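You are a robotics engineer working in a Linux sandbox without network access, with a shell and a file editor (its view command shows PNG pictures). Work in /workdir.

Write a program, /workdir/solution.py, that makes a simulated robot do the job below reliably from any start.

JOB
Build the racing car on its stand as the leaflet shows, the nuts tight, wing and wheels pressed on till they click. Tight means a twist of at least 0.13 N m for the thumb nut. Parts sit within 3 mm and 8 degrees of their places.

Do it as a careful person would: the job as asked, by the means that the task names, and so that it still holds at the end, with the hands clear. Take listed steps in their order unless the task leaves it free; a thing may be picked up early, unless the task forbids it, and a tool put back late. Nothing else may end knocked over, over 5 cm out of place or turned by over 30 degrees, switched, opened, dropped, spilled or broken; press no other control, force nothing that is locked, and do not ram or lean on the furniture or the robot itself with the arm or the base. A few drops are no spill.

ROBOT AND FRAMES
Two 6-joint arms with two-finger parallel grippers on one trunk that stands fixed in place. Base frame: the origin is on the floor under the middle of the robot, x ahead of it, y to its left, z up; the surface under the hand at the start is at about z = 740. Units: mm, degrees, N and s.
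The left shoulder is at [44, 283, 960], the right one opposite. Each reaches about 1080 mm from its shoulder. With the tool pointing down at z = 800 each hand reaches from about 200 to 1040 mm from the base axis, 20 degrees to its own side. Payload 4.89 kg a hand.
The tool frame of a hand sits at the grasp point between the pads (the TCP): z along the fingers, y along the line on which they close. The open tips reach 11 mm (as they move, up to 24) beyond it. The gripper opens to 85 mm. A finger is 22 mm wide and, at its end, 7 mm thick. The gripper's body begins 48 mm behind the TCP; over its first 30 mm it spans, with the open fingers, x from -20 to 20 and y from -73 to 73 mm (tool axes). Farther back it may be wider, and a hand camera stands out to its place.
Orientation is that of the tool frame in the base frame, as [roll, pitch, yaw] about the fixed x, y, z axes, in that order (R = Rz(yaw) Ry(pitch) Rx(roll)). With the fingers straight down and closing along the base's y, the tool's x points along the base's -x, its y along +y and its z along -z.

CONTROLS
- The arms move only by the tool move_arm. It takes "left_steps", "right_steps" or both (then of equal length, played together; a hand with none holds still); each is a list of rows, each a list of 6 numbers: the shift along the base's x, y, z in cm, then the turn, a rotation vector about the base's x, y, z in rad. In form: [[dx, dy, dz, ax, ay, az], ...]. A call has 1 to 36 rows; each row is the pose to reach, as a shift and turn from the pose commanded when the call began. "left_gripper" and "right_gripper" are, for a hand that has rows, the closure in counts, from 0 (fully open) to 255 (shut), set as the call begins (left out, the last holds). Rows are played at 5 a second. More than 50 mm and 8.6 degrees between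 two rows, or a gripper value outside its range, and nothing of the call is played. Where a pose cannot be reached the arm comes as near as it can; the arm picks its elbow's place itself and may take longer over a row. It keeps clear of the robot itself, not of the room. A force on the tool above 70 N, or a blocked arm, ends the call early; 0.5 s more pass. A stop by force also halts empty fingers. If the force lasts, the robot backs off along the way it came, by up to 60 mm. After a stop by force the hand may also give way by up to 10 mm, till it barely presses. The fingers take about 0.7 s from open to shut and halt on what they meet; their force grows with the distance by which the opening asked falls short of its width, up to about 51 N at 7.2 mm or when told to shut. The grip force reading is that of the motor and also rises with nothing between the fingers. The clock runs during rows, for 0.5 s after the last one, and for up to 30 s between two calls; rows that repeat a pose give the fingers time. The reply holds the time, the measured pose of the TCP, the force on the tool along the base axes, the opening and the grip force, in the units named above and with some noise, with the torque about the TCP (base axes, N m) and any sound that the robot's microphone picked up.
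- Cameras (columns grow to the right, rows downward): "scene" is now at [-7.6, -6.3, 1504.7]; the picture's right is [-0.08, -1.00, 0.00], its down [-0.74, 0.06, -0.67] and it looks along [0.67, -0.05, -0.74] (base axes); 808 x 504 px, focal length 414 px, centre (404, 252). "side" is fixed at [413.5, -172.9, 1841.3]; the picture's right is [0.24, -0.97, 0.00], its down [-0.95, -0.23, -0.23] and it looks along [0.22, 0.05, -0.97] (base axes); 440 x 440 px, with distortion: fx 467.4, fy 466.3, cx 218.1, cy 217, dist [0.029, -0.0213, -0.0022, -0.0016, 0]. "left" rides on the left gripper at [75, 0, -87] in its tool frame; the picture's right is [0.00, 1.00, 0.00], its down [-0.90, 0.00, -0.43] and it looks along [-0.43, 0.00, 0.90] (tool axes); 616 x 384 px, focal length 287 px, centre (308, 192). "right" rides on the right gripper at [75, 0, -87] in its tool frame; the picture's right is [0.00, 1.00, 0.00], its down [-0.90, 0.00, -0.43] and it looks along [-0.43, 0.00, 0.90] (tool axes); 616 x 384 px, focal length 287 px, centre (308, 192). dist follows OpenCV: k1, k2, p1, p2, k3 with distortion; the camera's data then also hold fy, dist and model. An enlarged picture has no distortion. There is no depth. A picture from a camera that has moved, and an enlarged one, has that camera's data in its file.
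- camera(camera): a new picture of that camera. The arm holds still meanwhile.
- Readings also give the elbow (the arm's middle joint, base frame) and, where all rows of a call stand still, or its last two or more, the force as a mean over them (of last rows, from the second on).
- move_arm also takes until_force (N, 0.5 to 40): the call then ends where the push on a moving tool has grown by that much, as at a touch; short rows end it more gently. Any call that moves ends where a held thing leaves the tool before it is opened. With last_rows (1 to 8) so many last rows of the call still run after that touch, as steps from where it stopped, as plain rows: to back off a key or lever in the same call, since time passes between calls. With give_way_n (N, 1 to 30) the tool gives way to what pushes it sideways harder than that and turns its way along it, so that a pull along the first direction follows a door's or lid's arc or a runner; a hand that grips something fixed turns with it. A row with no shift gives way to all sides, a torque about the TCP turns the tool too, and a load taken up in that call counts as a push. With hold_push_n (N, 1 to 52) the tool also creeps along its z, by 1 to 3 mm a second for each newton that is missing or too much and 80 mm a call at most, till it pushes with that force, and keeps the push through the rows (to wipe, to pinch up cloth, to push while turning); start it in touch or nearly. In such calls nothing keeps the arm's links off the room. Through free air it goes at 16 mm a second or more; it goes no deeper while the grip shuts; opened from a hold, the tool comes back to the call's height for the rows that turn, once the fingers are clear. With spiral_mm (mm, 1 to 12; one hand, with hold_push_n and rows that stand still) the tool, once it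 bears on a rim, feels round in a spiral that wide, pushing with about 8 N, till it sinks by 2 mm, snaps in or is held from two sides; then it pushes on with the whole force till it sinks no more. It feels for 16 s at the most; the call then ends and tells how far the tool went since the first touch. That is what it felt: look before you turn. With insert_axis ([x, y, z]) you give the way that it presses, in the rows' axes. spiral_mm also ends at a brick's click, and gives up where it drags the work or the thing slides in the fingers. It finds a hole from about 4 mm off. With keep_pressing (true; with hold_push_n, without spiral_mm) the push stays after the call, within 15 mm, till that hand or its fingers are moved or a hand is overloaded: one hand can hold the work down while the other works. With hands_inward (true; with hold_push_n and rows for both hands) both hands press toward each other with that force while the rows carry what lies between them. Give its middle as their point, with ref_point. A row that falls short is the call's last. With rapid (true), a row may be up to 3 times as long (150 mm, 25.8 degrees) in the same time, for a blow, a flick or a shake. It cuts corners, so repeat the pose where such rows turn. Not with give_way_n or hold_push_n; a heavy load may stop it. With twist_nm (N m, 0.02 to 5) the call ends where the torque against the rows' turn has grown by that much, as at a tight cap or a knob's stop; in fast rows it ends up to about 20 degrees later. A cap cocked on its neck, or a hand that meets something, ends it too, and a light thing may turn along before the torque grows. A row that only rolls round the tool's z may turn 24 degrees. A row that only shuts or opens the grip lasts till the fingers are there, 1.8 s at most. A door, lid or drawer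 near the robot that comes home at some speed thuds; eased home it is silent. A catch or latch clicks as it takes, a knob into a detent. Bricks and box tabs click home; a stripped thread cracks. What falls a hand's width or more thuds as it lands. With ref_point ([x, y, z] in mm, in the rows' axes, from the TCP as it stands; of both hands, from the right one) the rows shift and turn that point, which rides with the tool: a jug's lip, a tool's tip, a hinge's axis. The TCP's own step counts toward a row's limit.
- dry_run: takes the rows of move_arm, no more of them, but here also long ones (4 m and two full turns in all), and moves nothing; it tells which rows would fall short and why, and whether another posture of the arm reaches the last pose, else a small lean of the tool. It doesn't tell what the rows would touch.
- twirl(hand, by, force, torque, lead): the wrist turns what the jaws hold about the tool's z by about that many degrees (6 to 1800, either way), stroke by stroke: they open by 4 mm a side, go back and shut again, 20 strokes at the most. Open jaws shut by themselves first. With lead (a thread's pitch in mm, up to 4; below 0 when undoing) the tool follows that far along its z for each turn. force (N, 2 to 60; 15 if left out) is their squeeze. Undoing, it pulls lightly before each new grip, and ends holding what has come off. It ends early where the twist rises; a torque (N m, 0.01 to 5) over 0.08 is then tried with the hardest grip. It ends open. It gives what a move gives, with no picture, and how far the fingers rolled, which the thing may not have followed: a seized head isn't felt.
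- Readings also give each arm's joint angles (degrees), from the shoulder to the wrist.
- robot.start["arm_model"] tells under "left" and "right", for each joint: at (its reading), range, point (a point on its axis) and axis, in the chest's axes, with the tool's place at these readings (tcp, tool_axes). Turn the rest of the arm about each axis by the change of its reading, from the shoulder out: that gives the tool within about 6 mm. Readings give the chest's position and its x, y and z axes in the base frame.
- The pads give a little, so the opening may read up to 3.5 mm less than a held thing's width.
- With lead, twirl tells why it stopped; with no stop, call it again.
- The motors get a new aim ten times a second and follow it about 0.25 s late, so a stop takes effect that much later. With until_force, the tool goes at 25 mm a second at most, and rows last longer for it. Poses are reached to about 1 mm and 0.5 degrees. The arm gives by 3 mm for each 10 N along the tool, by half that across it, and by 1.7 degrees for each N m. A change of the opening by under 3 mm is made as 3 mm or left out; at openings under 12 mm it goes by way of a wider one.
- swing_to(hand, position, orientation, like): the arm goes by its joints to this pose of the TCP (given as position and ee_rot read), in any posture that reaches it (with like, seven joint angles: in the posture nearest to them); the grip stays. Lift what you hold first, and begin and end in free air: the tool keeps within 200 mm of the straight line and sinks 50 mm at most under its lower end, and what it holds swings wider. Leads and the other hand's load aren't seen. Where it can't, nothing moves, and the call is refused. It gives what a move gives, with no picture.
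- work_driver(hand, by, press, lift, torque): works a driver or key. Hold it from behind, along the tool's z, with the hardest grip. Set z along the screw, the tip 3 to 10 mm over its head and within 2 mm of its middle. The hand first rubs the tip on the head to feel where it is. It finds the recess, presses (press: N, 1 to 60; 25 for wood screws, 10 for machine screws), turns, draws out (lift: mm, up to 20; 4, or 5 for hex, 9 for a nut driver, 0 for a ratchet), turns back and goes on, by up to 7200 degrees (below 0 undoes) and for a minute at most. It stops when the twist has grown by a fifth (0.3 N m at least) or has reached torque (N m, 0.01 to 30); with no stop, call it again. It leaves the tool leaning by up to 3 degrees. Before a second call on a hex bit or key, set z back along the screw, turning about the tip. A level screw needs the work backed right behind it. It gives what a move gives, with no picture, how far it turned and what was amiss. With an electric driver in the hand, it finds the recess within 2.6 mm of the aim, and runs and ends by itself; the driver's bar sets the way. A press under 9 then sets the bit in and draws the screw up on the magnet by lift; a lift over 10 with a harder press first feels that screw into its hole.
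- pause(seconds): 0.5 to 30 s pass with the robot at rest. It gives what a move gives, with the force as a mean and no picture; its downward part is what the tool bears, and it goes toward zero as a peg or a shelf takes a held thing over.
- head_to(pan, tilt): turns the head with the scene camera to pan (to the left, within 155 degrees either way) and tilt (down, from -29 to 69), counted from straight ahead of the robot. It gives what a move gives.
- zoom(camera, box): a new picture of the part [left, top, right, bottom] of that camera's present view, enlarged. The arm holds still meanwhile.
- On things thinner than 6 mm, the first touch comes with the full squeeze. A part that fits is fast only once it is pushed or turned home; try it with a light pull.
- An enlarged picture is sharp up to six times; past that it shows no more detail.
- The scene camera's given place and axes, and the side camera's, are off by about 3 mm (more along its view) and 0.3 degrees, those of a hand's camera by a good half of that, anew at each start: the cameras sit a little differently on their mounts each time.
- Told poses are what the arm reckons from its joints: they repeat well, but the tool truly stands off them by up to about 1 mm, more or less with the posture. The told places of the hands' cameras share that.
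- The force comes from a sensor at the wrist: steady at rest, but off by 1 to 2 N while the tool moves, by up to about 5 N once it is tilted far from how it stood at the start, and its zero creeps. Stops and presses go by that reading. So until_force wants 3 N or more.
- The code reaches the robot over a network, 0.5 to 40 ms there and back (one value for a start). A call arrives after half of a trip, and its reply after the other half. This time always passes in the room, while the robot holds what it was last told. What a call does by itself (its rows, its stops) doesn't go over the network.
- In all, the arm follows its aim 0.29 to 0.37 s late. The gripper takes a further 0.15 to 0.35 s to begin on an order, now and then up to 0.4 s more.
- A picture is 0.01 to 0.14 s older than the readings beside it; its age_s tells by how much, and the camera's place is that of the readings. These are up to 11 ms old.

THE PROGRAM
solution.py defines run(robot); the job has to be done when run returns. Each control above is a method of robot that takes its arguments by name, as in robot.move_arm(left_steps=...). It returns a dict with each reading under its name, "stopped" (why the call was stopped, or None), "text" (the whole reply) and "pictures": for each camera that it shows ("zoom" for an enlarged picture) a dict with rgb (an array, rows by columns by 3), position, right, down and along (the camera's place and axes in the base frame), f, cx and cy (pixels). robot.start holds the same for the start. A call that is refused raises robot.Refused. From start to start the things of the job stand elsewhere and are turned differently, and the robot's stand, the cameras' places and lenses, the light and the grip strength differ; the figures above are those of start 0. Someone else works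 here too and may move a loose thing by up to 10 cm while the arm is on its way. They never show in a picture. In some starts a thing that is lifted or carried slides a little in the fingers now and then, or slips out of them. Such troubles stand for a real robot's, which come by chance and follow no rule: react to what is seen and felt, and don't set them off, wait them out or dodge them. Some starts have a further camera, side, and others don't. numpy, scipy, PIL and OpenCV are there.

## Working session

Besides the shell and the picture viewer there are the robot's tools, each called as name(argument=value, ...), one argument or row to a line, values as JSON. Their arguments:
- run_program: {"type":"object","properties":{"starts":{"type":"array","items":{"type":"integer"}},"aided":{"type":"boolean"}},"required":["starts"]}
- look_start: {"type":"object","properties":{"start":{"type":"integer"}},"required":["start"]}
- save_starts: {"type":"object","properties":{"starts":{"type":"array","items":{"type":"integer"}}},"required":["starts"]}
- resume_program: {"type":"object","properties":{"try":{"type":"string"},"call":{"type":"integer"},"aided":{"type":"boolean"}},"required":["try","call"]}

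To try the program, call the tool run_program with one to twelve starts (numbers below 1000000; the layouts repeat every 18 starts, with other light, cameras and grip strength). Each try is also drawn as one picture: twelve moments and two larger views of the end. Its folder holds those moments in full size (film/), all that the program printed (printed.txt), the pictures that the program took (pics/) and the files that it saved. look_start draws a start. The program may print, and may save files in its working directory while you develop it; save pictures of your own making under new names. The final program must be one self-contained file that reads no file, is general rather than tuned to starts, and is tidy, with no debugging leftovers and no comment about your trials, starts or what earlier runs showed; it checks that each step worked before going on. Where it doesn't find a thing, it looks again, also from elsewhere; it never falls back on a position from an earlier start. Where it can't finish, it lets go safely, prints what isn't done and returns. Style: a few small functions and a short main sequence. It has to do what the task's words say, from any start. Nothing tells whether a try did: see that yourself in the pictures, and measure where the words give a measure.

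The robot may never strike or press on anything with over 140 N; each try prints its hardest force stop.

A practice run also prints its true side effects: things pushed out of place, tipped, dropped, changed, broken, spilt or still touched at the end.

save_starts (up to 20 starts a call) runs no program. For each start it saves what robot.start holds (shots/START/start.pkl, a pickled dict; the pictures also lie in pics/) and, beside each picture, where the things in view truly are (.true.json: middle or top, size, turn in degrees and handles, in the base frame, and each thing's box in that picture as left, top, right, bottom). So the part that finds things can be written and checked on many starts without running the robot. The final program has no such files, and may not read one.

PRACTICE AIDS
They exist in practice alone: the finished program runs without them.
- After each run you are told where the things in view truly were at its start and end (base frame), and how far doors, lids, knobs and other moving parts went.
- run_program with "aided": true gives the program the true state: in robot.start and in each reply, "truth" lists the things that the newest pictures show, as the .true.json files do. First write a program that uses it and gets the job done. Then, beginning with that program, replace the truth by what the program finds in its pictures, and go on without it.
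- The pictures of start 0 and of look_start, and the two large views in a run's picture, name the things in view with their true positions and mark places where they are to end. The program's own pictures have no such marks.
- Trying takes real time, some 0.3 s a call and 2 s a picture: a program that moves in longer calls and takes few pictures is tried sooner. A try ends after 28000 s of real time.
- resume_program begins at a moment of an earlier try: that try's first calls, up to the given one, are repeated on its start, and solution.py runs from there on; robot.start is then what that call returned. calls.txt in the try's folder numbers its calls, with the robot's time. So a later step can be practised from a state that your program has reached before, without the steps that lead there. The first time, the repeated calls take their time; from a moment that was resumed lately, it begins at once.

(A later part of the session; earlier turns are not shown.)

```bash
cd /workdir && cat src/g_* src/c_*
```

```text
# ---------------------------------------------------------------- finding things

def find_car(bench):
    """Finds the chassis with the head's camera, sets both hands' cameras up over it and measures it."""
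    for hand in bench.hands:
        park(bench, hand)
    told = bench.head.first
    bench.eye = shift(*told["position"])
    bench.eye[:3, :3] = Rotation.from_matrix(np.c_[told["right"], told["down"], told["along"]]).as_matrix()
    scene = bench.head.snap(bench.eye)
    rests = [(np.eye(4), 360)]
    sightings = [recognise(scene, CHASSIS, "dark", (x, y, TABLE), rests, 50)
                 for x, y, _ in colour_spots(scene, "dark", 50, 90, 10)]
    for _, seed in sorted(sightings, key=lambda sighting: -sighting[0])[:3]:
        poses = [pose for hand in bench.hands if (pose := meet_car(bench, hand, seed)) is not None]
        if len(poses) == 2:
            break
    else:
        raise Trouble("the chassis was not found")
    bench.stand, bench.car = poses[1], Thing(chassis, poses[1], True)
    seen = measure([scene], CHASSIS, bench.stand, (5, 5, 0, 0, 0, 0.3))[0]
    bench.eye = scene.pose = bench.stand @ inverse(seen) @ bench.eye
    leaflet = likeness(scene.behind([(CHASSIS, bench.stand)]), LEAFLET, "white", [bench.stand], 150)[0][1]
    leaflet = bench.stand @ shift(y=(inverse(bench.stand) @ leaflet)[1, 3])
    bench.fixtures = [(STAND, bench.stand), (LEAFLET, measure([scene], LEAFLET, leaflet, (0, 15, 0, 0, 0, 0))[0])]


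def meet_car(bench, hand, seed):
    """The pose of the chassis as a hand sees it near the seed, or None."""
    travel(bench, hand, shift(*seed[:2, 3] - (20, 0), TABLE + 220) @ DOWN, WIDEST)
    view, = hand.look(None)
    hand.calibrate()
    view, = hand.look(None)
    view = view.behind(hand.shapes())
    score, pose = recognise(view, CHASSIS, "dark", seed[:3, 3], [(np.eye(4), 360)], 50)
    pose = measure([view], CHASSIS, pose, (2, 2, 1, 0, 0, 1))[0]
    return pose if score > 0.45 else None


def head_views(bench):
    """Enlarged views from the head of all the table round the stand."""
    for hand in bench.hands:
        park(bench, hand)
    tiles = [[(x + dx, y + dy, 20) for dx in (-190, 190) for dy in (-250, 250)]
             for x in (-160, 140) for y in (-190, 190)]
    return [bench.head.snap(bench.eye, apply(bench.stand, tile)) for tile in tiles]


def overlap(one, other):
    return collide(one.kind.model, one.pose, other.kind.model, other.pose, -2) or apart(one.pose, other.pose)[0] < 8


def spot(bench, views, kind, rests):
    """Adds the best sightings of a kind to the loose things, as far as some are missing."""
    sightings, blockers = [], bench.blockers()
    height, size = apply(rests[0][0], kind.model.middle)[2], int(np.clip(kind.model.reach, 24, 45))
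    for view in (view.behind(blockers) for view in views):
        sightings += [recognise(view, kind.model, kind.colour, (x, y, TABLE), rests, 0.5 * kind.model.reach + 6)
                      for x, y, _ in colour_spots(view, kind.colour, height, size, kind.count + 4)]
    for score, pose in sorted(sightings, key=lambda sighting: -sighting[0]):
        thing = Thing(kind, pose)
        near = np.abs(thing.middle - bench.stand[:3, 3]).max() < 520
        wrong = any(other.kind is kind and np.linalg.norm(other.middle - thing.middle) < 20 for other in bench.refuted)
        clash = any(overlap(thing, other) for other in bench.loose) or any(
            collide(kind.model, pose, *fixture, -6) for fixture in bench.fixtures if fixture[0] in (STAND, LEAFLET))
        if score > 0.8 * kind.plain and near and not wrong and not clash and bench.missing(kind) > 0:
            bench.loose.append(thing)


def confirm(bench, hand, thing):
    """Measures a loose thing from where the hand is, or forgets it if it is not there."""
    kind = thing.kind
    view, = hand.look(around(thing.middle, kind.model.reach + 35))
    view = view.behind(bench.blockers(thing))
    rests = kind.rests if kind in bench.handled else kind.rests[:1]
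    score, pose = recognise(view, kind.model, kind.colour, (*thing.middle[:2], TABLE), rests, 30)
    if score > kind.plain:
        thing.pose, thing.sure = pose, True
    elif thing is bench.car:
        raise Trouble("the chassis cannot be found")
    else:
        bench.loose.remove(thing)
        bench.refuted.append(thing)


def inspect(bench):
    """Has a hand look at each thing whose pose is in doubt."""
    while doubtful := [thing for thing in (bench.car, *bench.loose) if not thing.sure]:
        thing = max(doubtful, key=lambda thing: (thing.kind is aerial, -thing.middle[1]))
        hand, tool = viewpoint(bench, thing)
        travel(bench, hand, tool, WIDEST)
        confirm(bench, hand, thing)


def take_stock(bench, views):
    """Looks for all that is missing in these views; returns whether everything is accounted for."""
    for tumbled in (False, True):
        for _ in range(3):
            for kind in KINDS:
                if bench.missing(kind) and (kind in bench.handled or not tumbled):
                    spot(bench, views, kind, kind.rests[1:] if tumbled else kind.rests[:1])
            refuted = len(bench.refuted)
            inspect(bench)
            if len(bench.refuted) == refuted:
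                break
    return not any(map(bench.missing, KINDS))


def sweep(bench):
    """Whole views from the hands, one after the other, that take in the table round the stand."""
    for (x, y, yaw), side in product(((-30, 170, -90), (-260, 80, 0), (60, 300, 0), (-200, 300, 0)), BOTH):
        hand = bench.hands[side < 0]
        tool = shift(*bench.stand[:2, 3] + (x, y * side), TABLE + 200) @ turn("z", yaw * side) @ DOWN
        if not hand.load and free(hand, tool, WIDEST, bench.obstacles(hand), 15):
            travel(bench, hand, tool, WIDEST)
            yield hand.look(None)


def search(bench, kind):
    """Looks from one place after another until none of this kind is missing."""
    bench.refuted.clear()
    bench.handled.add(kind)
    for views in chain([head_views(bench)], sweep(bench)):
        take_stock(bench, views)
        if not bench.missing(kind):
            return
    raise Trouble(f"the {kind.name} cannot be found")


def sight_load(hand, views):
    """Measures how the hand holds its load."""
    views, pivot = [view.behind(hand.shapes()) for view in views], hand.pose @ shift(z=tip(hand.width) - 5)
    model, known = hand.load.kind.model, hand.pose @ inverse(hand.hold)
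    pose, share = measure(views, model, known, (1, 0.4, 0.3, 0.3, 1, 0.3), pivot)
    slid, better = measure(views, model, known, (4, 0.5, 4, 0.5, 6, 0.5), pivot)
    if better > share + 0.03 and max(apart(slid, pose)) > 2:
        pose, share = measure(views, model, slid, (1, 0.4, 1, 0.3, 2, 0.3), pivot)
    hand.hold = inverse(pose) @ hand.pose
    return share


def sight_car(bench, hand, *frames):
    """Measures the chassis anew, and the hand's load; returns the views."""
    views = [view.behind(bench.blockers()) for view in hand.look(*frames)]
    if hand.load is not bench.car:
        pose, share = measure(views, CHASSIS, bench.car.pose, (3, 1, 0.7, 0.1, 0.1, 0.8))
        if share < 0.35:
            pose = measure(views, CHASSIS, bench.car.pose, (9, 2, 0.7, 0.1, 0.1, 1.5))[0]
            pose, share = measure(views, CHASSIS, pose, (1, 1, 0.7, 0.1, 0.1, 0.5))
        if share < 0.25:
            raise Trouble("the car is not where it should be")
        bench.car.pose = pose
    if hand.load:
        sight_load(hand, views)
    return views


def free_spots(bench, kind, ways, most):
    """Poses in which a thing can be left on bare table: so many for each of these ways to lie, the handiest first."""
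    view = bench.head.snap(bench.eye).behind(bench.blockers())
    wood = view.from_above(coloured(view.rgb, "wood"), TABLE_GRID) > 0.5
    # The table's front face looks like more table top.
    wood = cv2.medianBlur(np.uint8(wood & np.roll(wood, 12, axis=1)), 5)
    room = 3 * cv2.distanceTransform(wood, cv2.DIST_L2, 5)
    shapes, margin = bench.shapes() + [(CHASSIS, bench.stand)], 20 if kind is chassis else 32
    places = sorted(product(range(-380, 40, 20), range(-320, 321, 20)), key=lambda p: np.hypot(p[0] + 150, 0.8 * p[1]))

    def roomy(pose):
        cells = np.int32((apply(pose, kind.model.points)[:, :2] - TABLE_GRID[0, 0, :2]) / 3)
        cells = np.clip(cells, 0, np.array(room.shape[::-1]) - 1)
        return (room[cells[:, 1], cells[:, 0]].min() > margin - 8
                and not any(collide(kind.model, pose, *shape, margin) for shape in shapes))

    for way in ways:
        poses = (shift(*bench.stand[:2, 3] + place, TABLE) @ turn("z", yaw) @ way
                 for place, yaw in product(places, (0, 90, -90, 180, 45, -45, 135, -135)))
        yield from islice(filter(roomy, poses), most)


# ---------------------------------------------------------------- seeing

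WOOD = np.array([190, 160, 115])
# Ranges of hue, saturation and brightness, once the table top has been given the colour WOOD.
COLOURS = {"wood": (26, 50, 0.22, 0.56, 0.25, 9), "yellow": (33, 64, 0.6, 1, 0.14, 9),
           "orange": (12, 32, 0.56, 1, 0.2, 9), "red": (-16, 14, 0.42, 1, 0.12, 9),
           "pink": (-45, 3, 0.25, 1, 0.3, 9), "purple": (250, 318, 0.22, 1, 0.12, 9),
           "blue": (200, 238, 0.3, 1, 0.2, 9), "green": (90, 155, 0.25, 1, 0.12, 9),
           "white": (0, 360, 0, 0.22, 0.45, 9), "grey": (0, 360, 0, 0.26, 0.1, 0.75),
           "metal": (0, 360, 0, 0.45, 0, 9), "dark": (0, 360, 0, 0.3, 0, 0.45)}
# What colours also look like in glare and in deep shade.
EXTREMES = {"yellow": (38, 70, 0.2, 1, 0.96, 9), "dark": (0, 360, 0, 1, 0, 0.14)}


def coloured(rgb, colour):
    hue, saturation, brightness = cv2.split(cv2.cvtColor(np.maximum(rgb, 0) / np.float32(255), cv2.COLOR_RGB2HSV))
    mask = False
    for h0, h1, s0, s1, v0, v1 in (ranges[colour] for ranges in (COLOURS, EXTREMES) if colour in ranges):
        mask |= ((hue - h0) % 360 <= h1 - h0) & (s0 <= saturation) & (saturation <= s1) & (v0 <= brightness) & (
            brightness <= v1)
    return mask


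class View:
    """A picture and the pose of its camera. `blockers` are the models and poses of known things that may hide others."""

    def __init__(self, rgb, focal, centre, pose, blockers=()):
        self.rgb, self.focal, self.centre, self.pose = rgb, focal, np.array(centre, float), pose
        self.blockers, self.size = list(blockers), np.array(rgb.shape[1::-1])

    def behind(self, blockers):
        return View(self.rgb, self.focal, self.centre, self.pose, blockers)

    def local(self, pose, points):
        return apply(inverse(self.pose) @ pose, points)

    def pixels(self, local):
        return local[..., :2] / np.maximum(local[..., 2:], 1) * self.focal + self.centre

    def cut(self, point, radius, grain):
        """A small view of all within the radius of a point, with pixels of `grain` mm there."""
        local = self.local(np.eye(4), point)
        scale = local[2] / self.focal / grain
        half = int(radius * np.linalg.norm(local) / local[2] / grain)
        corner = half - self.pixels(local) * scale
        rgb = cv2.GaussianBlur(self.rgb, (0, 0), 0.4 / scale) if scale < 0.7 else self.rgb
        rgb = cv2.warpAffine(rgb, np.c_[np.eye(2) * scale, corner], (2 * half + 1,) * 2, borderValue=(-1, -1, -1))
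        return View(rgb, self.focal * scale, self.centre * scale + corner, self.pose, self.blockers)

    def paint(self, model, pose, canvas, ink):
        """Draws the solids of a model, each with the value that `ink` gives for it, if any."""
        relative, eye = inverse(self.pose) @ pose, apply(inverse(pose), self.pose[:3, 3])
        for solid in sorted(model.solids, key=lambda solid: not solid.beyond(model.solids[0], eye)):
            corners, value = apply(relative, solid.corners), ink(solid)
            front, back = corners[corners[:, 2] > 10], corners[corners[:, 2] <= 10]
            if not value or not len(front):
                continue
            cuts = front[:, None] + (back - front[:, None]) * (front[:, None, 2:] - 10) / (front[:, None] - back)[..., 2:]
            outline = self.pixels(np.vstack([front, cuts.reshape(-1, 3)]))
            cv2.fillConvexPoly(canvas, cv2.convexHull(np.round(outline * 8).astype(np.int32)), value, shift=3)
        return canvas

    def hidden(self, level):
        """Where the picture shows nothing, or a known thing that reaches higher than the level."""
        canvas = np.uint8(self.rgb[..., 0] < 0)
        for model, pose in self.blockers:
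            self.paint(model, pose, canvas, lambda solid: int(apply(pose, solid.corners)[:, 2].max() > level))
        return cv2.dilate(canvas, np.ones((3, 3))) > 0

    def from_above(self, mask, points):
        """The values of a mask where these points of the room appear."""
        spots = self.pixels(self.local(np.eye(4), points)).astype(np.float32)
        shown = np.float32(mask & ~self.hidden(points[0, 0, 2]))
        return cv2.remap(shown, spots[..., 0], spots[..., 1], cv2.INTER_LINEAR)

    def visible(self, model, pose, most=700):
        """The edge samples of a model that should show in this picture."""
        edges, eye = model.edges, apply(inverse(pose), self.pose[:3, 3])
        first, second = ((edges[:, k:k + 3] * (eye - edges[:, :3])).sum(1) > 0 for k in (6, 9))
        local = self.local(pose, edges[:, :3])
        inside = (np.abs(self.pixels(local) - self.size / 2) < self.size / 2 - 6).all(1) & (local[:, 2] > 30)
        edges = edges[inside & np.where(edges[:, 12] > 0, first | second, first != second)]
        edges = edges[np.unique(np.linspace(0, len(edges) - 1, min(most, len(edges))).astype(int))]
        for other, where in [(model, pose), *(b for b in self.blockers if b[0] is not model)]:
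            to_other = inverse(where)
            edges = edges[~other.hides(apply(to_other, self.pose[:3, 3]), apply(to_other @ pose, edges[:, :3]))]
        return edges


class Camera:
    """Takes the pictures of one camera, tinted so that the table top has the colour WOOD."""

    def __init__(self, robot, name):
        self.robot, self.name, self.first, self.gains = robot, name, robot.start["pictures"][name], None

    def view(self, picture, pose):
        rgb = picture["rgb"].astype(np.float32)
        sample = rgb[::4, ::4]
        if self.gains is None:
            warm = sample[(sample[..., 0] > 90) & (sample[..., 0] > 1.25 * sample[..., 2])]
            self.gains = np.float32(WOOD / np.median(warm, axis=0) if len(warm) > 400 else (1, 1, 1))
        wood = sample[coloured(sample * self.gains, "wood")] * self.gains
        exposure = WOOD[0] / np.percentile(wood[:, 0], 60) if len(wood) > 400 else 1
        centre = picture["cx"] - 0.5, picture["cy"] - 0.5
        return View(rgb * self.gains * np.float32(exposure), picture["f"], centre, pose)

    def snap(self, pose, points=None):
        """A new view from the camera at this pose; given points, an enlarged one that shows them."""
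        if points is None:
            return self.view(self.robot.camera(camera=self.name)["pictures"][self.name], pose)
        whole = View(self.first["rgb"], self.first["f"], (self.first["cx"], self.first["cy"]), pose)
        spots = whole.pixels(whole.local(np.eye(4), points))
        span = whole.size * np.clip((np.ptp(spots, axis=0) / whole.size).max(), 0.25, 1)
        corner = np.clip((spots.min(0) + spots.max(0) - span) / 2, 0, whole.size - span)
        frame = [int(edge) for edge in (*corner, *corner + span)]
        return self.view(self.robot.zoom(camera=self.name, box=frame)["pictures"]["zoom"], pose)


def around(point, radius):
    """Points on a ball, to frame a picture with."""
    return point + radius * np.vstack([np.eye(3), -np.eye(3), unit(np.array(list(product(BOTH, repeat=3))))])


PROFILE = np.arange(-17, 18)


def edge_evidence(view, edges, pose, reach):
    """Looks across each edge sample for steps in the picture.

    Gives the samples in the camera's frame, the direction across each, the mm per profile step, and per step the
    exact place and the weight of a colour step there.
    """
    local = view.local(pose, edges[:, :3])
    spots, scale = view.pixels(local), view.focal / local[:, 2]
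    along = unit(view.pixels(view.local(pose, edges[:, :3] + 0.1 * edges[:, 3:6])) - spots)
    across = along[:, ::-1] * [1, -1]
    stride = max(0.8, reach * np.median(scale) / 14)
    smooth = cv2.GaussianBlur(np.sqrt(view.rgb + 8) * 20, (0, 0), stride)
    line = spots[:, None] + across[:, None] * PROFILE[:, None] * stride
    lines = [np.float32(line + along[:, None] * k * stride) for k in (-2.5, 0, 2.5)]
    left, middle, right = (cv2.remap(smooth, g[..., 0], g[..., 1], cv2.INTER_LINEAR, borderMode=cv2.BORDER_REPLICATE)
                           for g in lines)
    profile = (left + middle + right) / 3
    slope = np.linalg.norm(profile[:, 2:] - profile[:, :-2], axis=2) / 2
    before, here, after = slope[:, :-2], slope[:, 1:-1], slope[:, 2:]
    peak = (here > before) & (here >= after)
    places = PROFILE[2:-2] + peak * (before - after) / np.minimum(2 * (before - 2 * here + after), -1e-6)
    strength = np.maximum(here - np.linalg.norm(left - right, axis=2)[:, 2:-2] / 5, 0) ** 3
    direction = np.c_[across, -(across * local[:, :2]).sum(1) / local[:, 2]]
    return local, direction, stride / scale, places, peak * strength / (strength + 3.5 ** 3)


def edge_rows(sights, pivot, motion, correction, reach):
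    """Stacks the evidence of all sights with how each edge moves as the thing (6) and the camera's mount (6) do."""
    stacks = []
    for view, model, pose, moves in sights:
        view = View(view.rgb, view.focal, view.centre, view.pose @ correction, view.blockers)
        pose = motion @ pose if moves else pose
        edges = view.visible(model, pose)
        if len(edges) > 5:
            local, direction, *evidence = edge_evidence(view, edges, pose, reach)
            to_pivot = inverse(motion @ pivot) @ view.pose
            point, way = apply(to_pivot, local), direction @ to_pivot[:3, :3].T * moves
            stacks.append((np.c_[way, np.cross(point, way), -direction, -np.cross(local, direction)], *evidence))
    return [np.concatenate(column) for column in zip(*stacks)]


def best_guess(slopes, grain, weights, spread):
    """Of many random steps within the spread, the one that puts most edges on colour steps."""
    steps = np.random.default_rng(0).uniform(-1.6, 1.6, (3000, len(spread))) * spread
    steps *= np.linspace(0, 1, len(steps))[:, None] ** 0.2
    some = np.arange(0, len(grain), len(grain) // 300 + 1)
    near = np.pad(cv2.GaussianBlur(np.float32(weights[some]), (7, 1), 1.4), ((0, 0), (1, 1)), constant_values=0.03)
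    index = np.clip(np.round(steps @ slopes[some].T / grain[some]) + near.shape[1] // 2, 0, near.shape[1] - 1)
    scores = near[np.arange(len(some)), index.astype(int)].mean(1)
    return steps[np.argmax(scores * (1 - 0.01 * ((steps / spread) ** 2).sum(1)))]


def align(sights, pivot, spread, mount_spread=(0,) * 6):
    """Moves a thing until its edges lie on those in the pictures.

    A sight is a view, a model, its pose and whether it moves with the thing. The spreads say how far the thing may be
    off along and about the pivot's axes, and the camera on its mount (mm, degrees). Gives the thing's motion in the
    base frame, the mount's correction, and the share of the edges that were found.
    """
    spread = np.maximum(np.r_[spread, mount_spread], 1e-3) * np.tile(np.repeat([1, np.pi / 180], 3), 2)
    widest = 2 * max(spread[:3].max(), spread[6:9].max(), 1)
    state, share = np.zeros(12), 0.0
    for stage, reach in enumerate((widest, widest / 2, 1.4, 0.9, 0.6)):
        rows = edge_rows(sights, pivot, pivot @ nudge(state[:6]) @ inverse(pivot), nudge(state[6:]), reach)
        if not rows:
            break
        slopes, grain, places, weights = rows
        step = best_guess(slopes, grain, weights, spread) if stage == 0 else np.zeros(12)
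        for width in np.geomspace(0.25 * reach, 0.15 * reach, 5):
            width = np.maximum(width, 0.8 * grain)
            miss = places * grain[:, None] - (slopes @ step)[:, None]
            pull = weights * np.exp(-0.5 * (miss / width[:, None]) ** 2)
            total = pull.sum(1)
            weighted = slopes.T * total / (total + 0.15) / width ** 2 / 8
            step += np.linalg.solve(weighted @ slopes + np.diag(spread ** -2),
                                    weighted @ ((pull * miss).sum(1) / (total + 1e-9)) - (state + step) / spread ** 2)
        state, share = state + step, np.minimum(total, 1).mean()
    return pivot @ nudge(state[:6]) @ inverse(pivot), nudge(state[6:]), share


def measure(views, model, pose, spread, pivot=None):
    """The pose of a thing that is roughly known, and the share of its edges that were found."""
    pivot = shift(*apply(pose, model.middle)) if pivot is None else pivot
    motion, _, share = align([(view, model, pose, True) for view in views], pivot, spread)
    return motion @ pose, share


def likeness(view, model, colour, poses, slack):
    """How well the model's colours match at each pose, shifted level by up to the slack; best first, with the poses."""
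    grain = max(0.8, model.reach / 45)
    middle = apply(poses[0], model.middle)
    patch = view.cut(middle, model.reach + 6 + slack, grain)
    names = list(dict.fromkeys([colour] + [solid.colour for solid in model.solids if solid.colour]))
    inks = {name: number + 1 for number, name in enumerate(names)}
    hidden = patch.hidden(middle[2])
    masks = np.float32(np.dstack([np.where(hidden, 0.3, coloured(patch.rgb, name)) for name in names]))
    border, found = int(slack / grain), []
    for pose in poses:
        drawn = patch.paint(model, pose, np.zeros(masks.shape[:2], np.uint8), lambda solid: inks.get(solid.colour))
        areas = np.float32(drawn[..., None] == np.arange(1, len(names) + 1))
        roots = np.sqrt(areas.sum((0, 1)) + 10)
        template = areas / roots / (areas.sum((0, 1)) / roots + 1e-6).sum()
        ring = (cv2.dilate(drawn, np.ones((9, 9))) > 0) & (cv2.dilate(drawn, np.ones((3, 3))) == 0)
        template[..., 0] -= 0.7 * ring / max(ring.sum(), 1)
        template = template[border:len(template) - border, border:len(template) - border]
        _, score, _, spot = cv2.minMaxLoc(cv2.matchTemplate(masks, np.float32(template), cv2.TM_CCORR))
        pixel = patch.pixels(patch.local(pose, model.middle)) + spot - border
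        ray = patch.pose[:3, :3] @ np.r_[(pixel - patch.centre) / patch.focal, 1]
        start, eye = apply(pose, model.middle), patch.pose[:3, 3]
        found.append((score, shift(*eye + ray * (start[2] - eye[2]) / ray[2] - start) @ pose))
    return sorted(found, key=lambda item: -item[0])


TABLE = 740.0
TABLE_GRID = np.stack(np.meshgrid(np.arange(200.0, 1150, 3), np.arange(-660.0, 660, 3), TABLE), -1)[:, :, 0]


def colour_spots(view, colour, height, size, most):
    """Points at a height over the table where a colour stands out most from its surroundings, at least `size` apart."""
    points = TABLE_GRID + (0, 0, height)
    mask = view.from_above(coloured(view.rgb, colour), points)
    amount = cv2.GaussianBlur(mask, (0, 0), size / 9) - cv2.blur(mask, (size, size))
    spots = []
    while len(spots) < most and amount.max() > 0.06:
        spots.append(points[np.unravel_index(amount.argmax(), amount.shape)])
        amount[np.linalg.norm(points - spots[-1], axis=2) < size] = 0
    return spots


def verdict(view, model, colour, pose, spread=(2, 2, 0, 0, 0, 4)):
    """How well a thing shows at a pose that is about right, by its colours and edges, and its exact pose."""
    pose, share = measure([view], model, pose, spread)
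    return (likeness(view, model, colour, [pose], 0)[0][0] + share) / 2, pose


def recognise(view, model, colour, point, rests, slack):
    """The best match of a thing near a point of the table, as a score and a pose; `rests` are its ways to lie."""
    matches = []
    for rest, period in rests:
        poses = [shift(*point) @ turn("z", yaw) @ rest for yaw in range(0, period, 10)]
        poses = [shift(*point[:2] - apply(pose, model.middle)[:2]) @ pose for pose in poses]
        ranked = likeness(view, model, colour, poses, slack)
        for _ in range(3):
            matches += ranked[:1]
            ranked = [match for match in ranked if 35 < apart(match[1], ranked[0][1])[1] < period - 35]
    best = max(matches, key=lambda match: match[0])
    results = [verdict(view, model, colour, pose) for score, pose in matches if score > max(0.3, best[0] - 0.12)]
    return max(results, key=lambda result: result[0], default=(0.0, best[1]))
```

```bash
cd /workdir && cat dev/wrap.py dev/build.py dev/replay.py dev/lib.py dev/sub.py dev/tr.py dev/calls.py dev/pic.py
```

```text
# ================================================================ practice-only logging
import pickle as _pk, time as _tm, traceback as _tb, os as _os, sys as _sys
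np.set_printoptions(suppress=True, linewidth=200, precision=2)
_TN = {'finned controller': controller, 'small receiver': receiver, 'steering servo': servo, 'car motor': motor, 'car battery': battery, 'battery strap': strap,
       'thumb nut': nut, 'aerial tube': aerial, 'rear wing': wing, 'front bumper': bumper, 'racing wheel': wheel, 'car chassis': chassis}
class _Spy:
    def __init__(s, robot, replay=()):
        s.r, s.log, s.replay, s.t, s.truth, s.Refused = robot, [], list(replay), 0, None, robot.Refused
        s.start = s.replay.pop(0)[2] if s.replay else robot.start
        s.log.append(('start', {}, s._pack(s.start)))
        if replay: s.start = s._unpack(s.start)
    def _pack(s, r):
        r = dict(r); r['pictures'] = {k: dict(p, rgb=p['rgb'] if isinstance(p['rgb'], bytes) else cv2.imencode('.png', p['rgb'], [16, 1])[1].tobytes()) for k, p in (r.get('pictures') or {}).items()}
        return r
    def _unpack(s, r):
        return dict(r, pictures={k: dict(p, rgb=cv2.imdecode(np.frombuffer(p['rgb'], np.uint8), 1)) for k, p in r['pictures'].items()})
    def __getattr__(s, name):
        def call(**a):
            if s.replay:
                n, a0, r = s.replay.pop(0)
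                if n != name: raise SystemExit(f'replay diverged at call {len(s.log)}: {n} vs {name}')
                s.log.append((n, a0, r)); r = s._unpack(r)
            else:
                r = getattr(s.r, name)(**a); s.log.append((name, a, s._pack(r if name in ('camera', 'zoom') else dict(r, pictures={}))))
            s.t = r.get('t', s.t)
            if name in ('camera', 'zoom'): s.truth = r.get('truth')
            odd = [l for l in r['text'].split('\n') if l and not l.startswith(('left', 'right', 'chest', 'head', 't:'))] if name not in ('camera', 'zoom') else []
            odd = [l[:110] for l in odd if 'changed by as much' not in l and not l.startswith('strokes')]
            if odd: _p('   !', name, odd)
            return r
        return call
_S = None
_out = None
def _p(*a): print(f'[{len(_S.log) - 1} {_S.t:.0f}s]', *a, flush=True, file=_out)
def _six(T): return np.r_[T[:3, 3], np.degrees(Rotation.from_matrix(T[:3, :3]).as_rotvec())]
def _xyh(T): return np.r_[T[:3, 3], heading(T)].round(1)
def _true(kind, point):
    c = [t for t in _S.truth or [] if _TN.get(t['name']) is kind]
    if not c: return ''
    t = min(c, key=lambda t: np.linalg.norm(t['centre'] - point)); return f"true-est {(t['centre'] - point).round(1)} yaw {t.get('yaw')} tilt {t.get('tilt')}"
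def _hook(name, after=None, before=None):
    f = globals()[name]
    def g(*a, **k):
        t0 = _tm.process_time(); b = before(*a, **k) if before else None
        r = f(*a, **k)
        if after: after(r, b, _tm.process_time() - t0, *a, **k)
        return r
    globals()[name] = g
_last = {}
def _keep(n): return lambda r, *a, **k: _last.__setitem__(n, r)
_hook('verdict', _keep('verdict')); _hook('recognise', _keep('recognise')); _hook('measure', lambda r, b, t, views, model, *a: model is CHASSIS and _last.__setitem__('carshare', r[1]))
_lean = lambda T: round(np.degrees(np.arccos(min(1, -T[2, 2]))))
_hook('find_car', lambda r, b, t, bench: _p('car', _xyh(bench.stand), 'leaflet y', (inverse(bench.stand) @ bench.fixtures[1][1])[1, 3].round(), [_six(inverse(CAMERA) @ h.mount) for h in bench.hands]))
_hook('spot', lambda r, b, t, bench, views, kind, rests: _p('spot', kind.name, [_xyh(x.pose).round().tolist() for x in bench.loose[b:]], f'{t:.1f}s'), lambda bench, *a: len(bench.loose))
_hook('confirm', lambda r, b, t, bench, hand, thing: _p('confirm', thing.kind.name, hand.side, thing in bench.loose, f"{_last['recognise'][0]:.2f}", _xyh(thing.pose), 'moved', np.round(apart(b, thing.pose), 1), _true(thing.kind, thing.middle)), lambda bench, hand, thing: thing.pose)
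_hook('lies_as_known', lambda r, b, t, bench, hand, thing: _p('last look', thing.kind.name, r, f"{_last['verdict'][0]:.2f}", np.round(apart(b, _last['verdict'][1]), 1), _true(thing.kind, thing.middle)), lambda bench, hand, thing: _last.__setitem__('verdict', (-1, thing.pose)) or thing.pose)
_hook('plan_grasp', lambda r, b, t, bench, thing, goals, hands, seated=False: _p('plan', thing.kind.name, 'seat' if seated else 'aside', r and (r.hand.side, _lean(r.tool), _lean(r.goal @ r.hold), apply(r.hold, (0, 0, tip(r.width))).round(1), _xyh(r.goal).round()), f'{t:.1f}s'))
_hook('pick', lambda r, b, t, bench, thing, grasp: _p('picked', thing.kind.name, grasp.hand.opening))
_hook('sight_load', lambda r, b, t, hand, views: _p('  hold', f'{r:.2f}', _six(inverse(shift(z=tip(hand.width) - 5)) @ inverse(hand.hold) @ b @ shift(z=tip(hand.width) - 5))), lambda hand, views: hand.hold)
_hook('sight_car', lambda r, b, t, bench, hand, *f: _p('  car', hand.side, _six(inverse(bench.stand) @ bench.car.pose), f"{_last.get('carshare', 0):.2f}"))
_hook('sits', lambda r, b, t, bench, kind, seat, hand=None: _p('SEAT', kind.name, r, len(_S.log) - b, f"{_last['verdict'][0]:.2f}", _six(inverse(bench.car.pose @ seat) @ _last['verdict'][1]).round(1), _true(kind, apply(bench.car.pose @ seat, kind.model.middle))), lambda *a: len(_S.log))
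_hook('off_seat', lambda r, b, t, *a: _sys._getframe(2).f_code.co_name == 'insert' and r[0] < a[1].load.kind.travel + 1.6 and _p('  left', round(r[0], 2), r[1]))
_feel = Hand.feel
def _feel2(h, goal, force, step):
    r = _feel(h, goal, force, step)
    if _sys._getframe(1).f_code.co_name != 'insert' and (r or step < 2): _p('  feel', r, 'goal-pose', gap(h.pose, goal)[0], 'F', h.force)
    return r
Hand.feel = _feel2
_play = play
def play(robot, paths, *a, **k):
    r = _play(robot, paths, *a, **k)
    if len(paths) > 1 and _sys._getframe(2).f_locals.get('force', 0) in (5, 15, 30, 45, 57) or 'snap' in r['text'] and len(paths) > 1: _p('  sq', *[f'{h.side[0]} {h.pose[:3, 3]} F{h.force - h.idle_force}' for h in paths])
    return r
_print = print
def print(*a, **k):
    if 'file' not in k and str(a[0]).startswith(('Setback', 'Stopped')):
        _p('TROUBLE', a[0], [f.name for f in _tb.extract_tb(_sys.exc_info()[2]) if f.name != 'g'][1:])
    _print(*a, **k)

def _names(): return {id(v): k for k, v in globals().items() if isinstance(v, (Model, Kind)) and not k.startswith('_')}
def _dump(b):
    n = _names(); cam = lambda c: (dict(c.first, rgb=np.zeros_like(c.first['rgb'])), c.gains)
    return dict(eye=b.eye, car=b.car.pose, stand=b.stand, fixtures=[(n[id(m)], p) for m, p in b.fixtures], loose=[(n[id(t.kind)], t.pose, t.sure) for t in b.loose],
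                fitted=[(n[id(k)], s) for k, s in b.fitted], head=cam(b.head), hands=[(h.mount, h.aim, h.pose, h.opening, cam(h.camera)) for h in b.hands])
def _load(b, d):
    g = globals()
    b.eye, b.car, b.stand = d['eye'], Thing(chassis, d['car'], True), d['stand']
    b.fixtures = [(g[m], p) for m, p in d['fixtures']]; b.loose = [Thing(g[k], p, s) for k, p, s in d['loose']]; b.fitted = [(g[k], s) for k, s in d['fitted']]
    b.head.first, b.head.gains = d['head']
    for h, (h.mount, h.aim, h.pose, h.opening, (h.camera.first, h.camera.gains)) in zip(b.hands, d['hands']): pass
_states = {}
def _save(r, b, t, bench, *a):
    _states[len(_S.log) - 1] = _dump(bench); _p('STATE', len(bench.fitted))
_hook('fit', _save); _hook('seat_chassis', _save)
_run = run
REPLAY = None
STATE = None
def run(robot):
    global _S, _out, find_car, clear_stand, seat_chassis, STEPS
    if not type(robot).__name__ == 'Off': _out = open('log.txt', 'w')
    _S = _Spy(robot, _pk.load(open(REPLAY[0], 'rb'))[:REPLAY[1] + 1] if REPLAY else ())
    if STATE:
        state = _pk.load(open(f'/workdir/runs/{STATE[0]}/states.pkl', 'rb'))[STATE[1]]
        if not REPLAY:
            whole = _pk.load(open(f'/workdir/runs/{STATE[0]}/log.pkl', 'rb'))
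            _S.start = _S._unpack(whole[0][2]); _S.log = whole[:1] + [(n, a, dict(r, pictures={})) for n, a, r in whole[1:STATE[1] + 1]]
        else:
            _S.log += [(n, a, r) for n, a, r in _S.replay[:STATE[1]]]; _S.replay = _S.replay[STATE[1]:]
        _states[STATE[1]] = state
        find_car, clear_stand, seat_chassis, STEPS = lambda bench: _load(bench, state), lambda bench: None, lambda bench: None, STEPS[len(state['fitted']):]
    t0 = _tm.time()
    try: _run(_S)
    except BaseException: _p(_tb.format_exc()); print(_tb.format_exc()[-300:])
    finally:
        _p('END real', round(_tm.time() - t0), 'cpu', round(_tm.process_time()))
        if not type(robot).__name__ == 'Off': _pk.dump(_S.log, open('log.pkl', 'wb')); _pk.dump(_states, open('states.pkl', 'wb'))
"""build.py [final | RUN CALL | -] [extra files]: concatenates src/*.py into solution.py (practice build unless 'final')"""
import sys, glob
args = sys.argv[1:] or ['-']
text = ''.join(open(f).read() for f in sorted(glob.glob('/workdir/src/?_*.py')))
if args[0] != 'final':
    wrap = open('/workdir/dev/wrap.py').read()
    if args[0] != '-':
        wrap = wrap.replace('STATE = None', f'STATE = ({args[0]!r}, {int(args[1])})'); args = args[1:]
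    text += wrap + ''.join(open(f).read() for f in args[1:])
open('/workdir/solution.py', 'w').write(text); compile(text, 's', 'exec'); print('built', sys.argv[1:])
"""replay.py RUN [NCALLS]: runs the present sources on the recorded replies; import and use go(run, n) for the state"""
from lib import *
import lib, glob
exec(compile(open('/workdir/dev/wrap.py').read(),'wrap.py','exec'),vars(lib))
class Off:
    offline=True; Refused=KeyError
    def __getattr__(s,n): raise SystemExit('end of the record')
_B=lib.Bench.__init__
def _init(s,r): _B(s,r); lib.BENCH=s
lib.Bench.__init__=_init
def go(run,n=10**6,state=None):
    lib.STATE=state and (run,state); lib.REPLAY=(glob.glob(f'/workdir/runs/{run}*/log.pkl')[0],n); lib.run(Off()); return lib.BENCH
if __name__=='__main__': go(sys.argv[1],int(sys.argv[2]) if sys.argv[2:] else 10**6)
VERD=[]
_v=lib.verdict
def _vv(view,model,colour,pose,*a):
    r=_v(view,model,colour,pose,*a); VERD.append((len(lib._S.log)-1,view,model,colour,r[1],r[0])); return r
lib.verdict=_vv
def tile(v,model,pose,text='',size=300,cl=True):
    p=v.cut(apply(pose,model.middle),model.reach+12,(model.reach+12)*2/size); p.blockers=v.blockers
    a=overlay(p,[(model,pose)]); cv2.putText(a,text,(2,12),0,.45,(0,255,255),1); c=classes(p); hd=p.hidden(apply(pose,model.middle)[2]-2); c[hd]=c[hd]//2+60
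    a=cv2.resize(a,(size,size)); c=cv2.resize(c,(size,size))
    return np.hstack([a,c]) if cl else a
def best_at(n): return max((x for x in VERD if x[0]==n),key=lambda x:x[-1])
def quiet(): lib._out=open('/dev/null','w')
"""loads src files (letters) into this namespace + helpers for logged pictures"""
import glob as _g, os as _o, pickle, sys, time
for _f in sorted(_g.glob('/workdir/src/?_*.py')): exec(compile(open(_f).read(),_f,'exec'))
np.set_printoptions(suppress=True,linewidth=170,precision=2)
def log(s): return pickle.load(open(sorted(_g.glob(f'/workdir/runs/0[01][019]_start{s}/log.pkl'))[-1],'rb'))
def overlay(view,things,gamma=.7,scale=1):
    im=np.ascontiguousarray((np.clip(view.rgb/255.,0,1)**gamma*255).astype(np.uint8)[...,::-1])
    if scale!=1: im=cv2.resize(im,None,fx=scale,fy=scale,interpolation=cv2.INTER_CUBIC if scale>1 else cv2.INTER_AREA)
    for model,pose in things:
        for u,v in (view.pixels(view.local(pose,view.visible(model,pose,3000)[:,:3]))+.5)*scale-.5: cv2.circle(im,(int(u*16),int(v*16)),9,(0,255,0),-1,cv2.LINE_AA,4)
    return im
def sheet(ims,cols,path='/tmp/a.png'):
    ims=list(ims); h=max(i.shape[0] for i in ims); w=max(i.shape[1] for i in ims); ims=[np.pad(i,((0,h-i.shape[0]),(0,w-i.shape[1]),(0,0))) for i in ims]
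    while len(ims)%cols: ims.append(ims[0]*0)
    cv2.imwrite(path,np.vstack([np.hstack(ims[k:k+cols]) for k in range(0,len(ims),cols)]))
def six(T): return np.r_[T[:3,3],np.degrees(Rotation.from_matrix(T[:3,:3]).as_rotvec())]
def xyzh(T): return np.r_[T[:3,3],heading(T)]
PAL=dict(wood=(90,130,160),yellow=(0,255,255),orange=(0,128,255),red=(0,0,255),pink=(200,100,255),purple=(200,0,140),blue=(255,60,0),green=(0,200,0),white=(255,255,255),grey=(130,130,130),dark=(0,0,0))
def classes(view):
    im=np.zeros((*view.rgb.shape[:2],3),np.uint8); im[:]=(200,200,0)
    for k,c in PAL.items(): im[coloured(view.rgb,k)]=c
    return im
TR={'finned controller':(CONTROLLER,'red',180,90,0),'small receiver':(RECEIVER,'yellow',360,90,0),'steering servo':(SERVO,'purple',360,90,3),'car motor':(MOTOR,'green',180,90,0),'car battery':(BATTERY,'blue',180,90,0),'battery strap':(STRAP,'orange',180,90,0),'thumb nut':(NUT,'yellow',10,0,0),'aerial tube':(AERIAL,'pink',10,0,0),'rear wing':(WING,'white',360,90,-6),'front bumper':(BUMPER,'grey',180,90,0),'racing wheel':(WHEEL,'dark',360,180,0)}
def truths(L):
    T=[]
    for p in L:
        for t in p['truth'] or []:
            if t['name'] in TR and not any(n==t['name'] and np.linalg.norm(P[:2,3]-t['centre'][:2])<15 for n,P in T):
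                _,_,_,dy,dx=TR[t['name']]; z={'racing wheel':776,'aerial tube':748}.get(t['name'],740)
                T.append((t['name'],shift(*t['centre'][:2],z)@turn('z',t['yaw']+dy)@shift(dx)))
    return T
def sub(f,a,b):
    f=f if '/' in f else __import__('glob').glob(f'/workdir/src/{f}_*.py')[0]
    s=open(f).read(); assert s.count(a)==1,(f,s.count(a),a); open(f,'w').write(s.replace(a,b))
"""tr.py RUN a b names..: truth in the logged pictures"""
import sys,pickle,glob
L=pickle.load(open(glob.glob(f'/workdir/runs/{sys.argv[1]}*/log.pkl')[0],'rb'))
for n in range(int(sys.argv[2]),min(len(L),int(sys.argv[3])+1)):
    if L[n][0]=='camera': print(n,[(t['name'].split()[-1],[round(x) for x in t['centre']],t.get('yaw'),t.get('tilt')) for t in L[n][2].get('truth') or [] if any(k in t['name'] for k in sys.argv[4:])])
"""calls.py RUN a b: the logged calls"""
import sys,pickle,glob,numpy as np
np.set_printoptions(suppress=True,linewidth=200,precision=2)
L=pickle.load(open(glob.glob(f'/workdir/runs/{sys.argv[1]}*/log.pkl')[0],'rb'))
for n in range(int(sys.argv[2]),min(len(L),int(sys.argv[3])+1)):
    name,a,r=L[n]
    if name in('camera','zoom'): continue
    sides=[s for s in('left','right') if s+'_steps' in a or a.get('hand')==s] or sys.argv[4:]
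    print(n,name,r.get('t'),{k:(len(v),np.round(v[-1],2).tolist()) if 'steps' in k else v for k,v in a.items()},r['stopped'] or '')
    for s in sides: print('     ',s[0],r[s+'_position'],r[s+'_ee_rot'],'F',r.get(s+'_mean force',r[s+'_contact_force']),'T',r[s+'_wrist_torque'],'w',r[s+'_opening'],'j7',r[s+'_joint angles'][6])
"""pic.py RUN COLS SCALE n1 n2 ...: the logged pictures of these calls"""
import sys,pickle,glob,cv2,numpy as np
L=pickle.load(open(glob.glob(f'/workdir/runs/{sys.argv[1]}*/log.pkl')[0],'rb')); ims=[]; s=float(sys.argv[3]); c=int(sys.argv[2])
for n in map(int,sys.argv[4:]):
    while not L[n][2]['pictures']: n-=1
    p=list(L[n][2]['pictures'].values())[0]; im=cv2.imdecode(np.frombuffer(p['rgb'],np.uint8),1)[...,::-1]
    im=cv2.resize(((im/255.)**.7*255).astype(np.uint8),(int(616*s),int(384*s)),interpolation=cv2.INTER_AREA); cv2.putText(im,str(n),(3,14),0,.5,(0,255,255),1); ims.append(im)
while len(ims)%c: ims.append(ims[0]*0)
cv2.imwrite('/tmp/a.png',np.vstack([np.hstack(ims[k:k+c]) for k in range(0,len(ims),c)]))
```

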